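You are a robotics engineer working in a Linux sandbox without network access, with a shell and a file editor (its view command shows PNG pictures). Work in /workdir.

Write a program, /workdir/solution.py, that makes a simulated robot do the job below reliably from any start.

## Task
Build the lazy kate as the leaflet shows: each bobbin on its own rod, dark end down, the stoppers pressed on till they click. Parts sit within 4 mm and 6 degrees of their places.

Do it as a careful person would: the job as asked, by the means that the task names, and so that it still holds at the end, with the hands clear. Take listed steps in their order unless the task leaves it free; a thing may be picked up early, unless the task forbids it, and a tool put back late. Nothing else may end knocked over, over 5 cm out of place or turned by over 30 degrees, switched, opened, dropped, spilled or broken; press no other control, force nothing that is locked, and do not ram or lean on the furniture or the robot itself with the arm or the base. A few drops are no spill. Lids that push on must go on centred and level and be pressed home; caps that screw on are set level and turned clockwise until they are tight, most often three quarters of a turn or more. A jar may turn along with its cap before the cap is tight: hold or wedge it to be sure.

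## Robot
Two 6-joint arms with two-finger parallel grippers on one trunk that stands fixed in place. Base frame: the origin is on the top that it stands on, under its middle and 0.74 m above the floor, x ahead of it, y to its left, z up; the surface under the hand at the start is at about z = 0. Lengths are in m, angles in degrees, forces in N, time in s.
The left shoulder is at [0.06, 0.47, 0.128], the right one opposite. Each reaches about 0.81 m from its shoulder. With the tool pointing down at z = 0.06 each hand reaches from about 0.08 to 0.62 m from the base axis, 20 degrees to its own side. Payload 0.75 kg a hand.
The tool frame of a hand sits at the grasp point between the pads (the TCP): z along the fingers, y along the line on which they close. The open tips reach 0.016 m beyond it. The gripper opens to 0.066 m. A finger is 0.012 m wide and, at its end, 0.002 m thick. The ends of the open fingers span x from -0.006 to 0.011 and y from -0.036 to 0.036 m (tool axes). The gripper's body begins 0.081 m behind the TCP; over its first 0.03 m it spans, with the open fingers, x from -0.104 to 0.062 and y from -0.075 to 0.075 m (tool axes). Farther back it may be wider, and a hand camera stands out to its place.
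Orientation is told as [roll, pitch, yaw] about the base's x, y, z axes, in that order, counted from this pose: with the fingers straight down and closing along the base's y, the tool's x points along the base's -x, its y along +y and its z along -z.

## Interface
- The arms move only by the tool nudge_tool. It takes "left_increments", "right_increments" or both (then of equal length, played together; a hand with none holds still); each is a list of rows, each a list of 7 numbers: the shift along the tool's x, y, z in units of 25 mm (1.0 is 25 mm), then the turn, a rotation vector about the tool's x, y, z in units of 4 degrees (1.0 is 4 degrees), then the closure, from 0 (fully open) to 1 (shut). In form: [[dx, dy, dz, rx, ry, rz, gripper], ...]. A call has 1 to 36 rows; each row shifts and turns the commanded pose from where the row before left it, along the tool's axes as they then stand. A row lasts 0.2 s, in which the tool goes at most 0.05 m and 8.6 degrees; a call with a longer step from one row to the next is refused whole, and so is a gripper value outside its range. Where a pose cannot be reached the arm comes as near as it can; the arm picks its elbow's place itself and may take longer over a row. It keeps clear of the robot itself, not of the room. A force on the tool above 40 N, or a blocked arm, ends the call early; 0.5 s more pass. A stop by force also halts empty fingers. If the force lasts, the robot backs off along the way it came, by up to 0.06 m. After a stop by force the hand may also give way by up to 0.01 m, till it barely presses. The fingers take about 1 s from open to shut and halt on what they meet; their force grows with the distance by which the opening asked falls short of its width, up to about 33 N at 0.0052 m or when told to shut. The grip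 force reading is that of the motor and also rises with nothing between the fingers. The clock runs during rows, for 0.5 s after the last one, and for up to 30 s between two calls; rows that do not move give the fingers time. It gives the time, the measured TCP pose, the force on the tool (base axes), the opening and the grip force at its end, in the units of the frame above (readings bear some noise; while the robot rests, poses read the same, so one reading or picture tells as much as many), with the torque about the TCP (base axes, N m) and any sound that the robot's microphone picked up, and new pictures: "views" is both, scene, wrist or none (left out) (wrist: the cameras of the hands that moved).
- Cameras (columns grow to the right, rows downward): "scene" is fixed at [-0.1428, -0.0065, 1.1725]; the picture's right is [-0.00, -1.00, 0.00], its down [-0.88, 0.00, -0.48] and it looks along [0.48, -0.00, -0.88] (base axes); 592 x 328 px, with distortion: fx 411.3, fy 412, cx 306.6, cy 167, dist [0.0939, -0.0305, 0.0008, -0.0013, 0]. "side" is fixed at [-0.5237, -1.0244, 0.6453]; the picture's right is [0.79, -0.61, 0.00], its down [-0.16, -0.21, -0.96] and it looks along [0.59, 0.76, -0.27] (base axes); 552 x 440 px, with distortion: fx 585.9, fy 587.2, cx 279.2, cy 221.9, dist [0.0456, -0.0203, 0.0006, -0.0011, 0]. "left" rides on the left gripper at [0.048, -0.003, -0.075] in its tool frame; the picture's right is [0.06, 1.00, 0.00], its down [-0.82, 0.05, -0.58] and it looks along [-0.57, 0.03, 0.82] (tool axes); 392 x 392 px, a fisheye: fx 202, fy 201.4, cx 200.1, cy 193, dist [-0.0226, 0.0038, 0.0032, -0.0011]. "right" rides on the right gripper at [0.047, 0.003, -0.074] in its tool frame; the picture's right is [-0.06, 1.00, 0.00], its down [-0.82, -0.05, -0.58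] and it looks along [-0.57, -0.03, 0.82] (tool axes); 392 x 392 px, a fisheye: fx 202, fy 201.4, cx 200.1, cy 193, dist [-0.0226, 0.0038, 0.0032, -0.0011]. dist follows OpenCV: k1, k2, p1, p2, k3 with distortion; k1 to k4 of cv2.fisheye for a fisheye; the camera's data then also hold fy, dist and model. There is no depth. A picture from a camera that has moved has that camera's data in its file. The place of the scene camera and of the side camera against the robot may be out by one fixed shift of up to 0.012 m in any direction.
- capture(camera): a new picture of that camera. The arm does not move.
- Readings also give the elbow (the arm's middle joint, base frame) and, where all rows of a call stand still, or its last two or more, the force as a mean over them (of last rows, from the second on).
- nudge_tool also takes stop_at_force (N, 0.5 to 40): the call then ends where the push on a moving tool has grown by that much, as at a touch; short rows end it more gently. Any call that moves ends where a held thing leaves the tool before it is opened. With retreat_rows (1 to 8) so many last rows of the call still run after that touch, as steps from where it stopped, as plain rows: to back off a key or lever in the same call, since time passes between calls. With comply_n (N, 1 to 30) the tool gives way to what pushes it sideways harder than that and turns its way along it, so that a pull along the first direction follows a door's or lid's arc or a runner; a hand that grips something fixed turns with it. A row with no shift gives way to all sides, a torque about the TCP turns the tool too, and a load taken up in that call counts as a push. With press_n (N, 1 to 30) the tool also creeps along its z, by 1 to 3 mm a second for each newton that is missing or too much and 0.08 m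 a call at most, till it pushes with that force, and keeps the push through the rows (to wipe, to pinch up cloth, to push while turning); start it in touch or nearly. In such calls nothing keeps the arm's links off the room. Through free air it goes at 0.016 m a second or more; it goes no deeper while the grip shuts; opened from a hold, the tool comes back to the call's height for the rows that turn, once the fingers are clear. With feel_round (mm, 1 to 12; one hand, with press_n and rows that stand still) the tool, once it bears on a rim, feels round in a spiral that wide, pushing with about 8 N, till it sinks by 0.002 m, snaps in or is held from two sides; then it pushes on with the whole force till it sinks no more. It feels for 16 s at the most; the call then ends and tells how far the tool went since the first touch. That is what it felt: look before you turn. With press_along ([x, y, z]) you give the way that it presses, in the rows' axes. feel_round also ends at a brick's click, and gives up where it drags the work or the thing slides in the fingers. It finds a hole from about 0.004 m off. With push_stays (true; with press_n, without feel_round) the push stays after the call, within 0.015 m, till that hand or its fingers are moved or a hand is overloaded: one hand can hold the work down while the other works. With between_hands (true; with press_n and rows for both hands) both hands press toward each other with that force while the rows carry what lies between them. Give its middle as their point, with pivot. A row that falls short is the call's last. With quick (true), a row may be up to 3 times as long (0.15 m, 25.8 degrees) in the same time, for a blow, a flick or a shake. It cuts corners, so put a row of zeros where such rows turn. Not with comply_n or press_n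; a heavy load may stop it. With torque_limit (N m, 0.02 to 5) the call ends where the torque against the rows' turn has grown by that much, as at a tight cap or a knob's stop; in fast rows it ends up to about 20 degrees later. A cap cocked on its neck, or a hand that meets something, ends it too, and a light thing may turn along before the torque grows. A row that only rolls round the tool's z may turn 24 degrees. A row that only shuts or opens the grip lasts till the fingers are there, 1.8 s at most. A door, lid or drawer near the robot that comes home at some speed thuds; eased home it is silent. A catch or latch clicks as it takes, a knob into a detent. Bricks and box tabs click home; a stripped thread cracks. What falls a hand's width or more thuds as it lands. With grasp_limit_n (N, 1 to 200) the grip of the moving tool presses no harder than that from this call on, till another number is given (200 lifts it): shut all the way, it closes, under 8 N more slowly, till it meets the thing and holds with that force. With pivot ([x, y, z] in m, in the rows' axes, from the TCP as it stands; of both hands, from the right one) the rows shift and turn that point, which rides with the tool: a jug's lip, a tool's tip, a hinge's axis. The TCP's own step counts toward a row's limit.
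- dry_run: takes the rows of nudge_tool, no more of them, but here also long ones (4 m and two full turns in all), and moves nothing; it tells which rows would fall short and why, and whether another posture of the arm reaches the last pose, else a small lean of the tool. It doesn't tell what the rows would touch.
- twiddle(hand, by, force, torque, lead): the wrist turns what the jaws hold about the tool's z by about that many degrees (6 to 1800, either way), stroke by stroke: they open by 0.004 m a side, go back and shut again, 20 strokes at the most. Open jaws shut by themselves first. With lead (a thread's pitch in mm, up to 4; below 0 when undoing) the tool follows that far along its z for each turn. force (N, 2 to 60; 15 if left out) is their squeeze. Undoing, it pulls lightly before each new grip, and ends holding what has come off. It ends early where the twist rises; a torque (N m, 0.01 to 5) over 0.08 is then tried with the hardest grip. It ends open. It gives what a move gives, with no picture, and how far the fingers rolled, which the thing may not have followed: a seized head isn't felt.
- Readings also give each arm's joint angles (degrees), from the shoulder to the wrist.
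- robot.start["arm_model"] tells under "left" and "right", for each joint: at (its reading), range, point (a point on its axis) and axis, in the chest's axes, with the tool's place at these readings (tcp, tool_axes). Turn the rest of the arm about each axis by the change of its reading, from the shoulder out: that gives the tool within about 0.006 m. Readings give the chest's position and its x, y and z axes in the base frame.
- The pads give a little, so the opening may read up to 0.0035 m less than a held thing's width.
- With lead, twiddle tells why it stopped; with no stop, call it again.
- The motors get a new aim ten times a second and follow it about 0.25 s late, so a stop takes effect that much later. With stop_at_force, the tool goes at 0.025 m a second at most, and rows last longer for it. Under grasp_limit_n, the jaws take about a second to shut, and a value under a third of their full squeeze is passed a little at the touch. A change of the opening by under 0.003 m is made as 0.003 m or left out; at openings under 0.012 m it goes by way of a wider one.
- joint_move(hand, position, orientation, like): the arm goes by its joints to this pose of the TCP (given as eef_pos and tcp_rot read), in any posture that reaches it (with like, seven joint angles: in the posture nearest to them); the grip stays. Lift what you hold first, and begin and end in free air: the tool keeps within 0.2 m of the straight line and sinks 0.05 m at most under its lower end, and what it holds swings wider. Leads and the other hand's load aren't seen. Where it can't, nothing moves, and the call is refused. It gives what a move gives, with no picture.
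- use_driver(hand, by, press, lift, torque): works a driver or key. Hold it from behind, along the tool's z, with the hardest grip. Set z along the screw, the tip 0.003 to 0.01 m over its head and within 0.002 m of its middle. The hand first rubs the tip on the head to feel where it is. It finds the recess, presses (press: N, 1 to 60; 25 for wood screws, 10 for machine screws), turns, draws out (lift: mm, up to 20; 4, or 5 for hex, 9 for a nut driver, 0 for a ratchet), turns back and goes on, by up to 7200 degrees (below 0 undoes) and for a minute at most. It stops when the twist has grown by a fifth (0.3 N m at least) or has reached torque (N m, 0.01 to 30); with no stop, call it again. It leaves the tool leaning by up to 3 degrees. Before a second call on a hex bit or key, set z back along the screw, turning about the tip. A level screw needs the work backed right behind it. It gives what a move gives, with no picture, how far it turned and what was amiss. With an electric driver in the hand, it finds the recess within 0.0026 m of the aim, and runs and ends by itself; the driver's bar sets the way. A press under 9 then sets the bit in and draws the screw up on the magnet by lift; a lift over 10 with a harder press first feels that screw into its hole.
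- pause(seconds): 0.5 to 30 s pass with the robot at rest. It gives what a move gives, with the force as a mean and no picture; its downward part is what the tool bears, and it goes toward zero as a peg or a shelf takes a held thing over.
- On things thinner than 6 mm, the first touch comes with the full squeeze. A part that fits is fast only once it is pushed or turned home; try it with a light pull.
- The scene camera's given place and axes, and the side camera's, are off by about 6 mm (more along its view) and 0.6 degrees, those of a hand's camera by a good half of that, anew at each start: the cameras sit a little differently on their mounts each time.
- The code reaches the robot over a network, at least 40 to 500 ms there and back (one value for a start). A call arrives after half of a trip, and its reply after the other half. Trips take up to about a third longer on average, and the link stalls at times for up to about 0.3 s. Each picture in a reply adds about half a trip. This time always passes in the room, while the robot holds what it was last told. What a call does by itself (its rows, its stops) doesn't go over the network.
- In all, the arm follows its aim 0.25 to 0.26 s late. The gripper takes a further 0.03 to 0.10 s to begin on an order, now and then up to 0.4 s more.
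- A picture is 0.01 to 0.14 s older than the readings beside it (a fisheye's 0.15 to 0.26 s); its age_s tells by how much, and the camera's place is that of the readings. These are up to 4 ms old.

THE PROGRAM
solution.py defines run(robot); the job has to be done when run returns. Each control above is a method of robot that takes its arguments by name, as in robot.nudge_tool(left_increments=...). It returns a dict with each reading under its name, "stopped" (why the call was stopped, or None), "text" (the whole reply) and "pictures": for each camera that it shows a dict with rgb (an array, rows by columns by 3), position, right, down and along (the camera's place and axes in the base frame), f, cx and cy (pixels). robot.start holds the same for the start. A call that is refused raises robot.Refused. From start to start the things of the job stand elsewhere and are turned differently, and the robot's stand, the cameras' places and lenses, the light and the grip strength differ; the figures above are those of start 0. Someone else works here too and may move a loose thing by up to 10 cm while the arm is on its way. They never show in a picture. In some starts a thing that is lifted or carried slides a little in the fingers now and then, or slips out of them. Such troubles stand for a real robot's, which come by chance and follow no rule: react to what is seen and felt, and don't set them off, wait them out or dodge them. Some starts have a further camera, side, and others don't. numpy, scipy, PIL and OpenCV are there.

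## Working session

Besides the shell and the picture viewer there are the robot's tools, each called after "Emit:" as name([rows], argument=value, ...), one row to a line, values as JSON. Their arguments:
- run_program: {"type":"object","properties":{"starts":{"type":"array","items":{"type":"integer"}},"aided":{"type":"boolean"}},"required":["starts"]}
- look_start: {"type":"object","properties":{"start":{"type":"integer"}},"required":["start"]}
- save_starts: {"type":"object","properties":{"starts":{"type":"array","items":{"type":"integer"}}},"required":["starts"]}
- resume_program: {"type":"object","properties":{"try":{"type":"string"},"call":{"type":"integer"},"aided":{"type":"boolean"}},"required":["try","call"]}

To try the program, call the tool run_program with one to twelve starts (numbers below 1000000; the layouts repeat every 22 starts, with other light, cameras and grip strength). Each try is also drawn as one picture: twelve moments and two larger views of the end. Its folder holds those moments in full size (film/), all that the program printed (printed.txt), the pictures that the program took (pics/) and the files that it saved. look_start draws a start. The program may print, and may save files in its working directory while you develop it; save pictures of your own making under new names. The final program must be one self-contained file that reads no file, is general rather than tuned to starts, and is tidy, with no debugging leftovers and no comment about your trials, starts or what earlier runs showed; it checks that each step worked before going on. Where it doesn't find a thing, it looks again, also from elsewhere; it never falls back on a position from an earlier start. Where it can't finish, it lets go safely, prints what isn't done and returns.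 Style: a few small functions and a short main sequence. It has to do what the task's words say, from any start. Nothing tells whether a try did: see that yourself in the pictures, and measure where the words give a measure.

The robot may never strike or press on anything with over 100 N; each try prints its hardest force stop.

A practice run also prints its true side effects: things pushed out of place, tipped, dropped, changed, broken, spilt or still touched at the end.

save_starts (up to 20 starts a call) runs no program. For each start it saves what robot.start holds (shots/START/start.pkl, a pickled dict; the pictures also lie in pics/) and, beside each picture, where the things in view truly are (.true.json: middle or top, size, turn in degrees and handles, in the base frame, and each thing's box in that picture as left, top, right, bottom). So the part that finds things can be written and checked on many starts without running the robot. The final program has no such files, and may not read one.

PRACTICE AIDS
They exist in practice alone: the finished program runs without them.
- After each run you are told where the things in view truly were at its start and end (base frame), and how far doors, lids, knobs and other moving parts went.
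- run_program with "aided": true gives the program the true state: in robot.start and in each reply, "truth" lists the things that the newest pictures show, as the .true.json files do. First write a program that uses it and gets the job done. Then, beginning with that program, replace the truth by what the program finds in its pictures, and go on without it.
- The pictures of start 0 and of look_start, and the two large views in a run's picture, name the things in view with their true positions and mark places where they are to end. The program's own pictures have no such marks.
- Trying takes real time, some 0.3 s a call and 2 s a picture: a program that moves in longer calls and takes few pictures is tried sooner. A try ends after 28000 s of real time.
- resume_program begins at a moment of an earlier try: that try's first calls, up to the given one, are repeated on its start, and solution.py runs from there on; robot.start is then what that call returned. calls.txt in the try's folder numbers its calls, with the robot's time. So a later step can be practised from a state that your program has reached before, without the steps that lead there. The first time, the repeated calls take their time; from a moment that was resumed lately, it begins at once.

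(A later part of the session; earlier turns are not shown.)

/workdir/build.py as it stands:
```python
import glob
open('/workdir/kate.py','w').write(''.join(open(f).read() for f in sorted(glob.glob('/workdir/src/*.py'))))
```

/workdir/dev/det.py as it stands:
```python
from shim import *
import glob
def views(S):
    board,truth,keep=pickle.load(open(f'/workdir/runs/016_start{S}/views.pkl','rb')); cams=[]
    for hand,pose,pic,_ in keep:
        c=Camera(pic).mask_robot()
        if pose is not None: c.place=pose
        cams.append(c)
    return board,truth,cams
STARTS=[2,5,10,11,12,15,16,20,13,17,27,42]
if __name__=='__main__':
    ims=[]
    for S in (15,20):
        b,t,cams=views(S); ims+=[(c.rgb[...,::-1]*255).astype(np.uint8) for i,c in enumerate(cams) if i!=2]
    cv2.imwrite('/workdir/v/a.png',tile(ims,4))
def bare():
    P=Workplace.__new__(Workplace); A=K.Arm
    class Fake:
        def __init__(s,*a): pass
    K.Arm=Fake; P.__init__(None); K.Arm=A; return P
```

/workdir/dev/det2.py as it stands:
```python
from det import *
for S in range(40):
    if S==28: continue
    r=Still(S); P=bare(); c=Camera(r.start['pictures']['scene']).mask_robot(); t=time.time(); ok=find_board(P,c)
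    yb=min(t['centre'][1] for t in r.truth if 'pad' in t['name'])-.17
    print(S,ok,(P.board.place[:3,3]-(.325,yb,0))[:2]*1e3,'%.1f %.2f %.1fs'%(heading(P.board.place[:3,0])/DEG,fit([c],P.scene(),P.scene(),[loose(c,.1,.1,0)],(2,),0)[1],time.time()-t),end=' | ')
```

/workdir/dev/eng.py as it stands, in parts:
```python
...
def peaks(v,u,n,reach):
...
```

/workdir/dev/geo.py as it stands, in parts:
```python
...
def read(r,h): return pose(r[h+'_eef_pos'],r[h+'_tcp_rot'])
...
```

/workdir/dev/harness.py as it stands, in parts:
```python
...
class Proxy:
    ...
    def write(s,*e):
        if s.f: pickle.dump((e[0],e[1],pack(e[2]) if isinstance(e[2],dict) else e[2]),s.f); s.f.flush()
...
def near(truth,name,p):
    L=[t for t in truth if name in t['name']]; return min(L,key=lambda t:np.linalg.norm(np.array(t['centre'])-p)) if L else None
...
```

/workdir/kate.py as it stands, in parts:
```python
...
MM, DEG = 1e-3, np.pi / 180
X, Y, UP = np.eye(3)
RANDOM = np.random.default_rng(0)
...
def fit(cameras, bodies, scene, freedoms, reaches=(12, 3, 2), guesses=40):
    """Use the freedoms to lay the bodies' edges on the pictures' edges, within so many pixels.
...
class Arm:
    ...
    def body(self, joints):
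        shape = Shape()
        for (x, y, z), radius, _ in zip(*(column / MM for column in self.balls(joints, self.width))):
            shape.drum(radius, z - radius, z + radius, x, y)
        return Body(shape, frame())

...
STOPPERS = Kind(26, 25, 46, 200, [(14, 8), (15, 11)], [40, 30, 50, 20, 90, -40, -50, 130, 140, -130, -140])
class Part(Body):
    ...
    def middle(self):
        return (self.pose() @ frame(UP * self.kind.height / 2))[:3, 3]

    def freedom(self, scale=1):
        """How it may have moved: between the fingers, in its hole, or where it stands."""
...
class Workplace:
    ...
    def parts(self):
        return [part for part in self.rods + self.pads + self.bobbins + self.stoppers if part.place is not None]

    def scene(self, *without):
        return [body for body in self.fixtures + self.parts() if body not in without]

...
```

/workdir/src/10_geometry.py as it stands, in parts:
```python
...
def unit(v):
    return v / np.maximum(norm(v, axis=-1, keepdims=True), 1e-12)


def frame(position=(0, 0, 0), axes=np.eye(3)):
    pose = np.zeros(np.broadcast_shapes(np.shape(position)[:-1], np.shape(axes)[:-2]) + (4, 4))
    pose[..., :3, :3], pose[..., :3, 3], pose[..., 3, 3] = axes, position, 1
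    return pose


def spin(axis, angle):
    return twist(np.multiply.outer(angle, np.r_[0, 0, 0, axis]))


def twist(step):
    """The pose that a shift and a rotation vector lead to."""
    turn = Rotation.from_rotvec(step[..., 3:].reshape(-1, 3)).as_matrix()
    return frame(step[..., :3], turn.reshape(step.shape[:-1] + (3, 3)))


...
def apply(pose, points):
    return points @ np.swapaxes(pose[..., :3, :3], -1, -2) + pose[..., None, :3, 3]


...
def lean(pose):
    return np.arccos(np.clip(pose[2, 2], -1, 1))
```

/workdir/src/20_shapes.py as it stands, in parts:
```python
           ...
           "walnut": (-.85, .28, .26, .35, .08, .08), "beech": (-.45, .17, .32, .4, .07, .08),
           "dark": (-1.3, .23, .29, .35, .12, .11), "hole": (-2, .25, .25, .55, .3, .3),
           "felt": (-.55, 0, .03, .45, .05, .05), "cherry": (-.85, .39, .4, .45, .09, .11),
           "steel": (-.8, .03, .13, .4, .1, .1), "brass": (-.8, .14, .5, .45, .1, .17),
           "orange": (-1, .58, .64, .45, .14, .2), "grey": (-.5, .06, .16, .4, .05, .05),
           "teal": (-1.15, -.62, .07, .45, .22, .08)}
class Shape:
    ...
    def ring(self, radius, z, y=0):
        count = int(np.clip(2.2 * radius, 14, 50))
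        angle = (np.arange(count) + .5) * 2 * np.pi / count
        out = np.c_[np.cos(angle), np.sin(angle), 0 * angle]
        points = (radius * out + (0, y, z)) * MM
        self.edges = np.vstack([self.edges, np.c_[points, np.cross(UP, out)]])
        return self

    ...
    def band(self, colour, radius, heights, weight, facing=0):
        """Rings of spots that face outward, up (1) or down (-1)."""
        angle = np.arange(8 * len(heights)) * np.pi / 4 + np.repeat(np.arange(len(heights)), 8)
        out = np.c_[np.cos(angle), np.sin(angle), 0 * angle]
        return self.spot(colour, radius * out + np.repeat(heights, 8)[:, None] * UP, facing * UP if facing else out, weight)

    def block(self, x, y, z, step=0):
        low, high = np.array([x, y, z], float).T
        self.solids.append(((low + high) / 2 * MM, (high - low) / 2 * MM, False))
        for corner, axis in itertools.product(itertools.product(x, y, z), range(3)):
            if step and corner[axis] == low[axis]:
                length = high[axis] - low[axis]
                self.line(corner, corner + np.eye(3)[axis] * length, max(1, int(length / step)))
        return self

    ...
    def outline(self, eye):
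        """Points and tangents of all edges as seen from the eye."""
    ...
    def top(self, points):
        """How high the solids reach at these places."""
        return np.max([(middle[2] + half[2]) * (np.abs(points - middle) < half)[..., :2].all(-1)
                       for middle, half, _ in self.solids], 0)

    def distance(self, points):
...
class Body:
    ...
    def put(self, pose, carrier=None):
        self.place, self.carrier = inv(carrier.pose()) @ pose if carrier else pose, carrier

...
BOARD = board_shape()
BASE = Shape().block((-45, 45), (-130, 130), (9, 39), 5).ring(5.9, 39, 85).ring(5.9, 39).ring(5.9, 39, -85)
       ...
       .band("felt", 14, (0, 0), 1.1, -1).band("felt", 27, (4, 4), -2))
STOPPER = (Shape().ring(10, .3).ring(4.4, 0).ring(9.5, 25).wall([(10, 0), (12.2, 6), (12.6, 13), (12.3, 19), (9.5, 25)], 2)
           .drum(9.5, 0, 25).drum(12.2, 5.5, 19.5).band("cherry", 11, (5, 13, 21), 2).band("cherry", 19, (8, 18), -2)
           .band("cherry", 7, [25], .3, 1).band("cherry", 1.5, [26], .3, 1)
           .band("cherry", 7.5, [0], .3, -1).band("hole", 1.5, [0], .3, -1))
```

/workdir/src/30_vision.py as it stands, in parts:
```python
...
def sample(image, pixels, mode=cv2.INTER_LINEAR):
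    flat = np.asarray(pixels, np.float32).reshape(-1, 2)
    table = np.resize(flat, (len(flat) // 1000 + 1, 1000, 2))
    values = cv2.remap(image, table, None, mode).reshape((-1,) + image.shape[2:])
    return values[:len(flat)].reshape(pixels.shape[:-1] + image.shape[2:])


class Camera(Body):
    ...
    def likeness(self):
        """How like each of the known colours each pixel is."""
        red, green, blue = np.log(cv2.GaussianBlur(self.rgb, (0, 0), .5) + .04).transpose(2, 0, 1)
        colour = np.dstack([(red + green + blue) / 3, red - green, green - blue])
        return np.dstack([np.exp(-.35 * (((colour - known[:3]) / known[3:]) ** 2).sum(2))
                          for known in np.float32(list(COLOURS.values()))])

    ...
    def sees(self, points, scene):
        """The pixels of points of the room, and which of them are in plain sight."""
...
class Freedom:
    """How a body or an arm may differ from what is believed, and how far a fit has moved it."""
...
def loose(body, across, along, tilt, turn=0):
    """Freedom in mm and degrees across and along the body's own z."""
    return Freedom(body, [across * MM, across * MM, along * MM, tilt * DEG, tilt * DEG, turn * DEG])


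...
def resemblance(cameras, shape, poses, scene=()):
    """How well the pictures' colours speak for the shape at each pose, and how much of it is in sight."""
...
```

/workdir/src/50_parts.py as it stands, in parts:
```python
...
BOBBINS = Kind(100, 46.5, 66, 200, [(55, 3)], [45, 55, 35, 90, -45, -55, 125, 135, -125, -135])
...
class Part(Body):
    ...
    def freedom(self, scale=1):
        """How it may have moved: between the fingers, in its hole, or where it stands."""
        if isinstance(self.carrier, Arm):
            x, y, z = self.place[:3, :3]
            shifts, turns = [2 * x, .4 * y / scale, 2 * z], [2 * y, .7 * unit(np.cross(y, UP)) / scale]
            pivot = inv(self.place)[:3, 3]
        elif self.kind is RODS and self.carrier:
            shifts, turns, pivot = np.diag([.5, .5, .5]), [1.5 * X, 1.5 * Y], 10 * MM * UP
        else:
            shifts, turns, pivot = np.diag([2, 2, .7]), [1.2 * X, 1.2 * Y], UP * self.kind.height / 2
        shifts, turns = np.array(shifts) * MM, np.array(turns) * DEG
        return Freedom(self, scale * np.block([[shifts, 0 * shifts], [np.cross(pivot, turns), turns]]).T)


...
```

View /workdir/v/a.png

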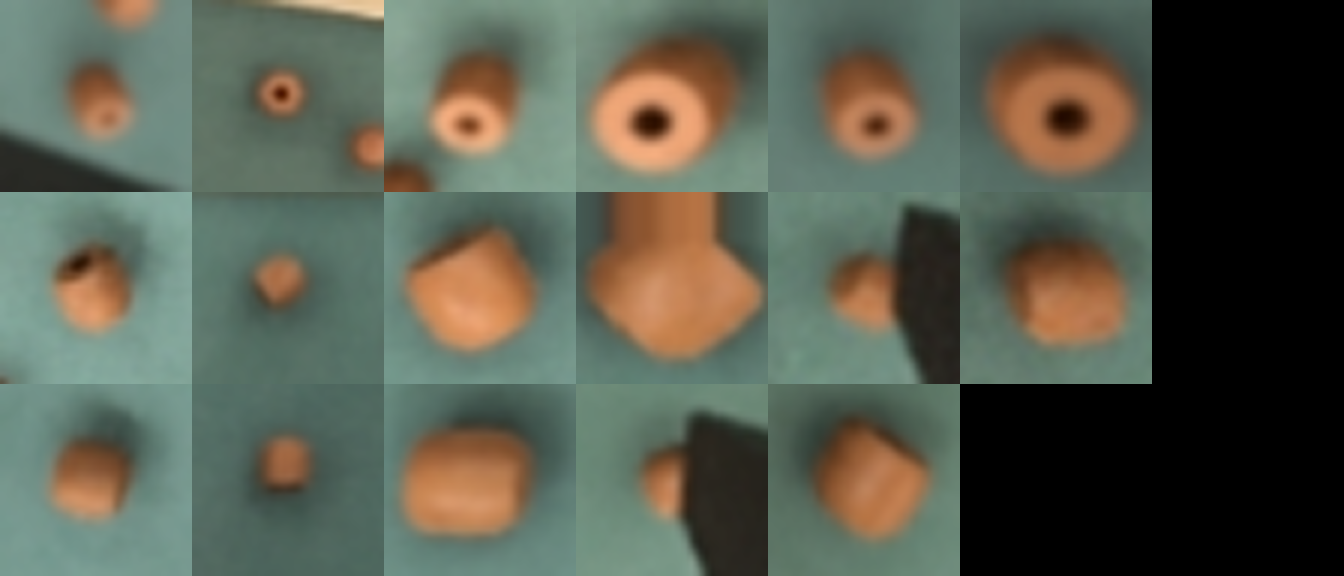

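```bash
cd /workdir; python3 - <<'E'
s=open('src/20_shapes.py').read()
s=s.replace('"hole": (-2, .25, .25, .55, .3, .3)','"hole": (-2, .6, .6, .55, .35, .35)')
s=s.replace('''.band("cherry", 7, [25], .3, 1).band("cherry", 1.5, [26], .3, 1)
           .band("cherry", 7.5, [0], .3, -1).band("hole", 1.5, [0], .3, -1))''','''.band("cherry", 7, [25], .3, 1).band("cherry", 2, [26], .6, 1)
           .band("cherry", 7.5, [0], .3, -1).band("hole", 1.2, [0], .6, -1))''').replace('ring(4.4, 0)','ring(3.9, 0)')
s=s.replace('"grey": (-.5, .06, .16, .4, .05, .05)','"grey": (-.45, .05, .14, .45, .05, .06)')
s=s.replace('''    def block(self''','''    def chief(self):
        """The colour that was given first, and the point on the axis in the midst of it."""
        colour = int(self.spots[0, 6])
        return colour, frame(UP * self.spots[self.spots[:, 6] == colour, 2].mean())

    def block(self''')
open('src/20_shapes.py','w').write(s)
E
cat > src/70_finding.py <<'E'


# ---------------------------------------------------------------- finding things

def grid(*ranges):
    return np.stack(np.meshgrid(*[np.arange(*limits) for limits in ranges]), -1)


def find_board(place, camera):
    """Lay the board, and with it all that is fixed around it, where the scene picture shows it."""
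    x, y, turn = grid((.15, .5, .012), (-.25, .3, .012), (-.3, .31, .05)).reshape(-1, 3).T
    poses, mount, results = frame(np.c_[x, y, 0 * x]) @ spin(UP, turn), camera.place, []
    scores = resemblance([camera], BOARD, poses)[0]
    for _ in range(5):
        best = scores.argmax()
        place.board.place, camera.place = poses[best], mount
        scores[np.hypot(x - x[best], y - y[best]) < .025] = -np.inf
        freedoms = [loose(place.board, 12, 0, 0, 2.5), loose(camera, 2, 8, .2, .2)]
        results.append((fit([camera], place.scene(), place.scene(), freedoms, (10, 4, 2), 60)[1], place.board.place))
    match, place.board.place = max(results, key=lambda result: result[0])
    return match > .5


def at_rest(place, shape, poses):
    """These poses, lowered or raised till the shape rests on what lies below."""
    points = apply(poses, shape.outline(X)[0][::3])
    floor = np.max([body.shape.top(apply(inv(body.pose()), points)) for body in (place.board, place.base)], 0)
    return frame((floor - points[..., 2]).max(1)[:, None] * UP) @ poses


def likely_poses(place, part, cameras):
    """The part standing, upside down and lying wherever its chief colour stands out in the pictures."""
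    (colour, heart), width = part.shape.chief(), part.kind.width
    step = np.clip(width / 5, 3 * MM, 8 * MM)
    spots = grid((-.34, .2, step), (-.56, .56, step), (0, 1))[:, :, 0]
    spots[..., 2] = np.maximum(BOARD.top(spots), BASE.top(spots)) + min(width, part.kind.height) * .55
    spots, votes = apply(place.board.pose(), spots), 0
    for camera in cameras:
        pixels, seen = camera.sees(spots, [place.base] + [other for other in place.parts() if other is not part])
        like = sample(camera.likeness[..., colour].copy(), pixels) * seen
        votes = votes + ndimage.gaussian_filter(like, .8) - .8 * ndimage.uniform_filter(like, int(3 * width / step))
    chosen = []
    for _ in range(120):
        best = np.unravel_index(votes.argmax(), votes.shape)
        chosen.append(spots[best])
        votes[norm(spots - spots[best], axis=2) < max(width, 20 * MM)] *= .88
        votes[best] = -1
    lying = spin(UP, np.linspace(0, 2 * np.pi, int(12 + 330 * part.kind.height), False)) @ spin(Y, np.pi / 2)
    postures = np.array([np.eye(4), spin(Y, np.pi), *lying]) @ inv(heart)
    return at_rest(place, part.shape, (frame(np.array(chosen)[:, None]) @ postures).reshape(-1, 4, 4))


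def judge(place, part, cameras):
    """How well the part's edges and colours agree with the pictures: about 1 if it is there, 0 if not."""
    match = fit(cameras, [part], place.scene(), [part.freedom(.2)], [2], 0)[1]
    score, sight = resemblance(cameras, part.shape, part.pose()[None], place.scene(part))
    return match * min(1, sight[0] / .25) + score[0] / (sight[0] + .3)


def locate(place, part, cameras, poses):
    """Starting from the best of these poses, lay the part where the pictures show it, and tell how well they do."""
    heart, results = part.shape.chief()[1], []
    hearts = (poses @ heart)[:, :3, 3]
    gaps = np.min([body.shape.distance(apply(inv(body.pose()), hearts)) for body in place.scene(part)], 0)
    scores = resemblance(cameras, part.shape, poses)[0] - 9 * (gaps < 0)
    spread = np.array([.004, .004, .003 + part.kind.height / 15, .08, .08, 0]) * (np.arange(80) > 0)[:, None]
    for _ in range(min(5, len(poses))):
        best = scores.argmax()
        pose = poses[best]
        scores[(norm(hearts - hearts[best], axis=1) < part.kind.width) & (poses[:, :3, 2] @ pose[:3, 2] > .7)] = -np.inf
        for size in (1, 1, .6, .4, .2):
            tried = at_rest(place, part.shape, pose @ heart @ twist(RANDOM.normal(size=spread.shape) * spread * size) @ inv(heart))
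            pose = tried[resemblance(cameras, part.shape, tried)[0].argmax()]
        part.put(pose)
        fit(cameras, [part], place.scene(), [part.freedom(2.5)], (5, 2, 2), 20)
        results.append((judge(place, part, cameras), part.place))
    place.results = sorted(results, key=lambda result: -result[0])
    merit, part.place = max(results, key=lambda result: result[0])
    return merit
E
python3 build.py; cd dev; cat > det3.py <<'E'
from det import *
use=eval(sys.argv[1]); ims=[]
for S in map(int,sys.argv[2:]) if sys.argv[2:] else STARTS:
    P=bare(); b,truth,cams=views(S); P.board.place=b
    fit([cams[2]],P.scene(),P.scene(),[loose(cams[2],8,10,.7,.7)],(10,3,2)); cs=[cams[i] for i in use]; t=time.time(); out=''
    extra=Part('stopper',STOPPERS,STOPPER)
    for p in P.bobbins+P.stoppers+[extra]:
        if p is extra: P.stoppers.append(p)
        m=locate(P,p,cs,likely_poses(P,p,cs)); tr=near(truth,p.name.split()[-1],p.middle()); R=P.results
        e=norm(p.middle()-tr['centre'])*1e3; flip=[r for r in R if r[1][:3,2]@R[0][1][:3,2]<.7 and norm((r[1]-R[0][1])[:3,3])<p.kind.height*1.3]
        if p is extra: out+=' none %.2f'%m; continue
        out+=' | %s %.2f(%.2f) %.0fmm %d/%d%s'%(p.name[:2],m,flip[0][0] if flip else 0,e,lean(p.pose())/DEG,tr['tilt'],' BAD' if e>8 or abs(lean(p.pose())/DEG-tr['tilt'])>12 else '')
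    print(S,out,round(time.time()-t,1),'s')
E
(python3 det3.py [0,1,2,3,6] > /tmp/o1 &  python3 det3.py [2] > /tmp/o2; wait); cat /tmp/o1; echo; cat /tmp/o2; python3 det2.py | tr '|' '\n' | sort -k6 -n | awk '{print $1,$2,$(NF-1)}' | sort -k3 -n | head -5
```

```text
2  | or 0.99(0.21) 1mm 0/0 | gr 1.05(0.00) 2mm 0/0 | te 0.82(0.64) 1mm 9/11 | st 1.05(0.83) 1mm 6/0 | st 1.05(0.83) 1mm 1/0 | st 1.00(0.74) 2mm 6/0 none 0.81 9.0 s
5  | or 0.90(0.74) 2mm 89/90 | gr 0.15(0.13) 305mm 89/0 BAD | te 0.91(0.74) 0mm 0/0 | st 1.15(0.82) 1mm 2/0 | st 1.11(0.75) 1mm 6/0 | st 1.07(0.84) 0mm 2/0 none 1.15 8.9 s
10  | or 0.92(0.68) 1mm 10/10 | gr 0.92(0.16) 1mm 0/0 | te 0.73(0.55) 1mm 9/10 | st 1.07(0.94) 1mm 2/0 | st 1.01(0.86) 2mm 75/94 BAD | st 1.06(0.91) 1mm 2/0 none 1.08 8.7 s
11  | or 0.95(0.70) 1mm 0/0 | gr 0.99(0.00) 1mm 0/0 | te 0.82(0.65) 0mm 12/13 | st 1.13(0.00) 1mm 2/0 | st 1.11(0.79) 2mm 1/0 | st 1.07(0.80) 1mm 1/0 none 1.11 8.6 s
12  | or 0.71(0.47) 2mm 10/11 | gr 0.92(0.12) 1mm 0/0 | te 1.07(0.73) 1mm 0/0 | st 1.07(0.85) 1mm 4/0 | st 1.04(0.89) 0mm 2/0 | st 0.97(0.75) 2mm 8/0 none 1.01 8.9 s
15  | or 0.91(0.69) 1mm 0/0 | gr 0.86(0.00) 1mm 0/0 | te 1.01(0.71) 1mm 0/0 | st 1.07(0.00) 1mm 2/0 | st 1.03(0.84) 0mm 1/0 | st 0.98(0.93) 2mm 88/88 none 0.89 9.0 s
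16  | or 0.85(0.65) 1mm 0/0 | gr 0.89(0.16) 0mm 0/0 | te 0.75(0.58) 1mm 9/10 | st 1.15(0.80) 1mm 5/0 | st 1.07(0.84) 0mm 3/0 | st 0.93(0.88) 4mm 8/180 BAD none 1.08 8.9 s
20  | or 0.96(0.74) 1mm 10/11 | gr 0.81(0.61) 1mm 90/90 | te 0.95(0.66) 0mm 0/0 | st 1.10(0.00) 1mm 2/0 | st 1.09(0.95) 0mm 2/0 | st 1.06(0.80) 1mm 1/0 none 0.79 8.9 s
13  | or 0.98(0.74) 2mm 0/0 | gr 1.10(0.77) 1mm 0/0 | te 0.89(0.64) 0mm 6/8 | st 1.10(0.82) 1mm 3/0 | st 1.03(0.00) 1mm 1/0 | st 1.02(0.81) 2mm 0/0 none 1.03 8.7 s
17  | or 0.88(0.71) 1mm 0/0 | gr 0.76(0.03) 0mm 0/0 | te 0.90(0.65) 0mm 1/0 | st 1.01(0.00) 1mm 2/0 | st 1.03(0.86) 1mm 3/0 | st 1.00(0.84) 1mm 1/0 none 0.99 8.7 s
27  | or 0.86(0.72) 3mm 91/90 | gr 0.91(0.19) 0mm 0/0 | te 0.86(0.65) 0mm 0/0 | st 1.06(0.84) 1mm 3/0 | st 1.03(0.00) 1mm 4/0 | st 1.02(0.86) 1mm 5/0 none 1.06 8.4 s
42  | or 0.89(0.66) 0mm 11/11 | gr 0.72(0.51) 2mm 89/90 | te 0.87(0.61) 1mm 0/0 | st 1.06(0.85) 1mm 3/0 | st 1.06(0.84) 1mm 0/0 | st 0.98(0.76) 2mm 5/0 none 1.04 8.7 s

2  | or 0.97(0.21) 2mm 1/0 | gr 0.20(0.17) 489mm 89/11 BAD | te 0.65(0.43) 9mm 1/11 BAD | st 1.18(0.00) 3mm 16/0 BAD | st 1.19(0.77) 3mm 16/0 BAD | st 0.43(0.00) 170mm 71/0 BAD none 0.38 2.9 s
5  | or 0.75(0.60) 8mm 82/90 | gr 0.31(0.00) 393mm 79/0 BAD | te 0.70(0.67) 2mm 0/0 | st 1.21(0.00) 2mm 9/0 | st 1.09(0.00) 4mm 15/0 BAD | st 0.74(0.68) 2mm 8/0 none 0.34 3.0 s
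10  | or 0.92(0.39) 0mm 11/10 | gr 0.30(0.00) 426mm 91/10 BAD | te 0.63(0.39) 8mm 3/10 BAD | st 1.24(0.00) 3mm 11/94 BAD | st 0.99(0.82) 2mm 11/0 | st 0.00(0.00) 4mm 93/0 BAD none 0.19 2.8 s
11  | or 0.89(0.00) 2mm 0/0 | gr 0.24(0.14) 397mm 92/13 BAD | te 0.43(0.39) 12mm 76/13 BAD | st 1.24(0.67) 3mm 19/0 BAD | st 1.22(0.65) 4mm 19/0 BAD | st 1.19(0.59) 2mm 14/0 BAD none 0.39 3.0 s
12  | or 0.80(0.46) 9mm 5/11 BAD | gr 0.28(0.18) 503mm 101/0 BAD | te 0.80(0.43) 1mm 0/0 | st 1.08(0.00) 2mm 13/0 BAD | st 1.13(0.00) 2mm 11/0 | st 0.99(0.68) 3mm 10/0 none 0.25 2.9 s
15  | or 1.05(0.24) 2mm 1/0 | gr 0.22(0.00) 368mm 97/0 BAD | te 0.89(0.27) 2mm 0/0 | st 1.18(0.00) 3mm 16/0 BAD | st 1.19(0.77) 3mm 8/88 BAD | st 0.86(0.74) 5mm 20/0 BAD none 0.48 2.9 s
16  | or 0.68(0.00) 4mm 3/0 | gr 0.31(0.00) 214mm 104/10 BAD | te 0.62(0.35) 4mm 168/10 BAD | st 1.19(0.55) 1mm 5/0 | st 1.19(0.60) 2mm 8/0 | st 0.96(0.62) 3mm 8/180 BAD none 0.35 2.9 s
20  | or 0.93(0.43) 3mm 12/11 | gr 0.73(0.61) 17mm 101/90 BAD | te 0.86(0.28) 1mm 0/0 | st 1.17(0.00) 2mm 12/0 BAD | st 1.12(0.00) 3mm 8/0 | st 1.05(0.84) 2mm 9/0 none 0.29 2.9 s
13  | or 0.92(0.00) 2mm 0/0 | gr 0.25(0.00) 316mm 104/0 BAD | te 0.79(0.34) 2mm 7/8 | st 1.24(0.56) 2mm 17/0 BAD | st 1.23(0.58) 3mm 16/0 BAD | st 1.13(0.68) 3mm 10/0 none 0.24 2.7 s
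17  | or 0.83(0.42) 4mm 3/0 | gr 0.32(0.00) 26mm 73/0 BAD | te 0.78(0.36) 1mm 0/0 | st 1.13(0.00) 4mm 19/0 BAD | st 1.11(0.00) 3mm 12/0 BAD | st 1.04(0.85) 3mm 14/0 BAD none 0.16 2.9 s
27  | or 0.70(0.59) 8mm 86/90 | gr 0.37(0.00) 377mm 106/0 BAD | te 0.80(0.31) 1mm 0/0 | st 1.19(0.00) 3mm 17/0 BAD | st 1.16(0.00) 3mm 14/0 BAD | st 0.88(0.66) 0mm 8/0 none 0.17 2.9 s
42  | or 0.45(0.36) 11mm 83/11 BAD | gr 0.79(0.64) 8mm 85/90 BAD | te 0.22(0.00) 348mm 60/0 BAD | st 1.22(0.00) 3mm 4/0 | st 1.19(0.00) 2mm 9/0 | st 0.99(0.84) 1mm 4/0 none 0.33 3.0 s
9 True 0.53
12 True 0.66
22 True 0.68
39 True 0.70
6 True 0.72awk: cmd. line:1: (FILENAME=- FNR=9) fatal: attempt to access field -1
```

```bash
cd /workdir; python3 - <<'E'
s=open('src/70_finding.py').read()
a=s.index('def likely_poses')
s=s[:a]+'''def peaks(spots, votes, count, width):
    """The spots with the most votes, but not too many in one place."""
    for _ in range(count):
        best = votes.argmax()
        yield spots[best]
        votes[norm(spots - spots[best], axis=1) < max(width, 20 * MM)] *= .85
        votes[best] = -1


def likely_poses(place, part, cameras):
    """The part standing, upside down and lying, wherever it seems to stand or its chief colour stands out."""
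    (colour, heart), width = part.shape.chief(), part.kind.width
    step, others = np.clip(width / 4, 3 * MM, 10 * MM), [other for other in place.parts() if other is not part]
    floor = grid((-.34, .2, step), (-.56, .56, step), (0, 1))[:, :, 0]
    floor[..., 2] = np.maximum(BOARD.top(floor), BASE.top(floor))
    floor, votes = apply(place.board.pose(), floor), 0
    spots = floor + UP * min(width, part.kind.height) * .55
    for camera in cameras:
        pixels, seen = camera.sees(spots, [place.base] + others)
        like = sample(camera.likeness[..., colour].copy(), pixels) * seen
        votes = votes + ndimage.gaussian_filter(like, .8) - .8 * ndimage.uniform_filter(like, int(3 * width / step))
    spots = spots.reshape(-1, 3)
    chosen = list(peaks(spots, votes.ravel(), 90, width))
    if part.kind is BOBBINS:
        chosen += peaks(spots, resemblance(cameras, part.shape, frame(floor.reshape(-1, 3)))[0] + .3, 20, width)
    lying = spin(UP, np.linspace(0, 2 * np.pi, int(12 + 330 * part.kind.height), False)) @ spin(Y, np.pi / 2)
    postures = np.array([np.eye(4), spin(Y, np.pi), *lying]) @ inv(heart)
    return at_rest(place, part.shape, (frame(np.array(chosen)[:, None]) @ postures).reshape(-1, 4, 4))


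def gap(bodies, points):
    return np.min([body.shape.distance(apply(inv(body.pose()), points)) for body in bodies], 0)


def judge(place, part, cameras):
    """How well the part's edges and colours agree with the pictures: about 1 if it is there, 0 if not."""
    match = fit(cameras, [part], place.scene(), [part.freedom(.2)], [2], 0)[1]
    score, sight = resemblance(cameras, part.shape, part.pose()[None], place.scene(part))
    return match * min(1, sight[0] / .25) + 1.5 * score[0] / (sight[0] + .3)


def locate(place, part, cameras, poses):
    """Starting from the best of these poses, lay the part where the pictures show it, and tell how well they do."""
    heart, others, results = part.shape.chief()[1], place.scene(part), []
    hearts, least = (poses @ heart)[:, :3, 3], min(part.kind.width, part.kind.height) / 4
    scores = resemblance(cameras, part.shape, poses)[0] - 9 * (gap(others, hearts) < least)
    tilt = .08 * (part.kind.height > 50 * MM)
    spread = np.array([.004, .004, .003 + part.kind.height / 15, tilt, tilt, .1]) * (np.arange(80) > 0)[:, None]
    for _ in range(min(5, len(poses))):
        best = scores.argmax()
        pose = poses[best] @ heart
        scores[(norm(hearts - hearts[best], axis=1) < part.kind.width) & (poses[:, :3, 2] @ pose[:3, 2] > .7)] = -np.inf
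        for size in (1, 1, .6, .4, .2):
            steps = twist(RANDOM.normal(size=spread.shape) * spread * size)
            tried = frame(pose[:3, 3], steps[:, :3, :3] @ pose[:3, :3]) @ frame(steps[:, :3, 3]) @ inv(heart)
            tried = at_rest(place, part.shape, tried)
            pose = tried[resemblance(cameras, part.shape, tried)[0].argmax()] @ heart
        part.put(pose @ inv(heart))
        fit(cameras, [part], place.scene(), [part.freedom(2)], (4, 2, 2), 20)
        results.append((judge(place, part, cameras) - 9 * (gap(others, part.middle()[None])[0] < least), part.place))
    place.results = sorted(results, key=lambda result: -result[0])
    merit, part.place = max(results, key=lambda result: result[0])
    return merit
'''
open('src/70_finding.py','w').write(s)
s=open('src/50_parts.py').read()
s=s.replace('''            shifts, turns, pivot = np.diag([2, 2, .7]), [1.2 * X, 1.2 * Y], UP * self.kind.height / 2
''','''            axes, tilt = self.pose()[:3, :3], 1.2 if self.kind.height > 50 * MM else .4
            shifts, turns, pivot = axes * [[2], [2], [.4]], axes * [[tilt], [tilt], [2]], UP * self.kind.height / 2
''').replace('''        return Freedom(self, scale * np.block([[shifts, 0 * shifts], [np.cross(pivot, turns), turns]]).T)''','''        return Freedom(self, scale * np.block([[shifts, 0 * shifts], [np.cross(pivot, turns), turns]]).T)''').replace('.7 * unit(np.cross(y, UP)) / scale','unit(np.cross(y, UP))')
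open('src/50_parts.py','w').write(s)
E
python3 build.py; cd dev
(python3 det3.py [0,1,2,3,6] 2 5 10 11 12 15 > /tmp/o1 &  python3 det3.py [0,1,2,3,6] 16 20 13 17 27 42 > /tmp/o2; wait); cat /tmp/o1 /tmp/o2;  python3 det2.py | tr '|' '\n' | grep . | awk 'NF>3{print $1,$2,$(NF-1)}' | sort -k3 -n | head -5
```

```text
2  | or 1.13(0.30) 1mm 0/0 | gr 1.22(0.00) 2mm 0/0 | te 0.97(0.73) 1mm 9/11 | st 1.17(0.86) 1mm 0/0 | st 1.16(0.00) 1mm 0/0 | st 1.14(0.96) 1mm 0/0 none 0.36 9.1 s
5  | or 0.99(0.74) 1mm 89/90 | gr 0.91(0.00) 0mm 0/0 | te 1.05(0.78) 0mm 0/0 | st 1.26(0.84) 1mm 0/0 | st 1.22(0.78) 1mm 0/0 | st 1.16(0.95) 0mm 0/0 none 0.16 9.0 s
10  | or 1.08(0.72) 1mm 10/10 | gr 0.99(0.00) 1mm 0/0 | te 0.86(0.62) 1mm 9/10 | st 1.18(0.98) 1mm 0/0 | st 1.06(1.02) 1mm 89/94 | st 1.07(1.04) 1mm 0/0 none 0.16 8.7 s
11  | or 1.05(0.00) 1mm 0/0 | gr 1.12(0.00) 1mm 0/0 | te 0.98(0.74) 0mm 12/13 | st 1.25(0.92) 1mm 0/0 | st 1.23(0.93) 1mm 0/0 | st 1.23(0.89) 0mm 0/0 none 0.24 8.7 s
12  | or 0.85(0.00) 1mm 0/0 | gr 0.71(0.00) 1mm 0/0 | te 0.09(0.00) 610mm 18/0 BAD | st 1.22(0.90) 1mm 0/0 | st 1.13(0.91) 0mm 0/0 | st 1.07(0.75) 1mm 0/0 none 0.26 8.7 s
15  | or 1.05(0.73) 1mm 0/0 | gr 0.95(0.00) 1mm 0/0 | te 1.19(0.76) 1mm 0/0 | st 1.20(0.00) 1mm 0/0 | st 1.16(0.88) 0mm 0/0 | st 0.98(0.95) 2mm 0/88 BAD none 0.22 8.9 s
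16  | or 0.95(0.00) 1mm 0/0 | gr 0.94(0.00) 0mm 0/0 | te 0.88(0.72) 1mm 9/10 | st 1.28(0.86) 1mm 0/0 | st 1.17(0.79) 0mm 0/0 | st 1.01(0.84) 3mm 0/180 BAD none 0.13 8.5 s
20  | or 1.13(0.82) 1mm 10/11 | gr 0.92(0.68) 2mm 90/90 | te 1.10(0.70) 0mm 0/0 | st 1.24(0.00) 1mm 0/0 | st 1.23(0.96) 0mm 0/0 | st 1.17(0.91) 1mm 0/0 none 0.10 8.9 s
13  | or 1.11(0.74) 1mm 0/0 | gr 1.27(0.80) 1mm 0/0 | te 1.04(0.74) 0mm 6/8 | st 1.21(0.87) 1mm 0/0 | st 1.14(0.77) 2mm 0/0 | st 1.14(0.85) 1mm 0/0 none 0.13 9.0 s
17  | or 1.00(0.73) 1mm 0/0 | gr 0.82(0.00) 0mm 0/0 | te 1.06(0.71) 0mm 1/0 | st 1.13(0.90) 0mm 0/0 | st 1.14(0.00) 1mm 0/0 | st 1.10(0.87) 1mm 0/0 none 0.13 8.6 s
27  | or 1.03(0.84) 0mm 90/90 | gr 1.00(0.25) 1mm 0/0 | te 1.00(0.72) 0mm 0/0 | st 1.17(0.83) 1mm 0/0 | st 1.13(0.00) 1mm 0/0 | st 1.13(0.93) 0mm 0/0 none -7.94 8.7 s
42  | or 1.02(0.77) 0mm 11/11 | gr 0.80(0.53) 2mm 89/90 | te 1.01(0.67) 1mm 0/0 | st 1.23(0.86) 0mm 0/0 | st 1.15(0.00) 1mm 0/0 | st 1.13(0.99) 1mm 0/0 none 0.24 8.9 s
35 True 0.34
2 True 0.35
33 True 0.37
19 True 0.40
27 True 0.43
```

```bash
cd /workdir; ls; wc -l src/*.py dev/*.py
```

```text
__pycache__
build.py
dev
kate.py
pics
runs
sheet.py
shots
solution.py
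src
start0
tile.py
up.py
v
   64 src/10_geometry.py
  175 src/20_shapes.py
  175 src/30_vision.py
  201 src/40_arm.py
   69 src/50_parts.py
  105 src/60_room.py
   93 src/70_finding.py
  104 src/80_skills.py
   85 dev/arm.py
   58 dev/cal.py
   20 dev/det.py
   36 dev/det1.py
    6 dev/det2.py
   13 dev/det3.py
   12 dev/det4.py
  153 dev/eng.py
   36 dev/exp.py
   55 dev/geo.py
   66 dev/harness.py
   12 dev/lg.py
    9 dev/p1.py
    6 dev/parts.py
   13 dev/plot.py
   14 dev/r1.py
   20 dev/s014.py
   35 dev/shim.py
   17 dev/t1.py
   16 dev/t10.py
   19 dev/t2.py
   19 dev/t3.py
   50 dev/t4.py
   23 dev/t5.py
   12 dev/t6.py
   19 dev/t7.py
   19 dev/t8.py
   10 dev/t9.py
 1839 total
```

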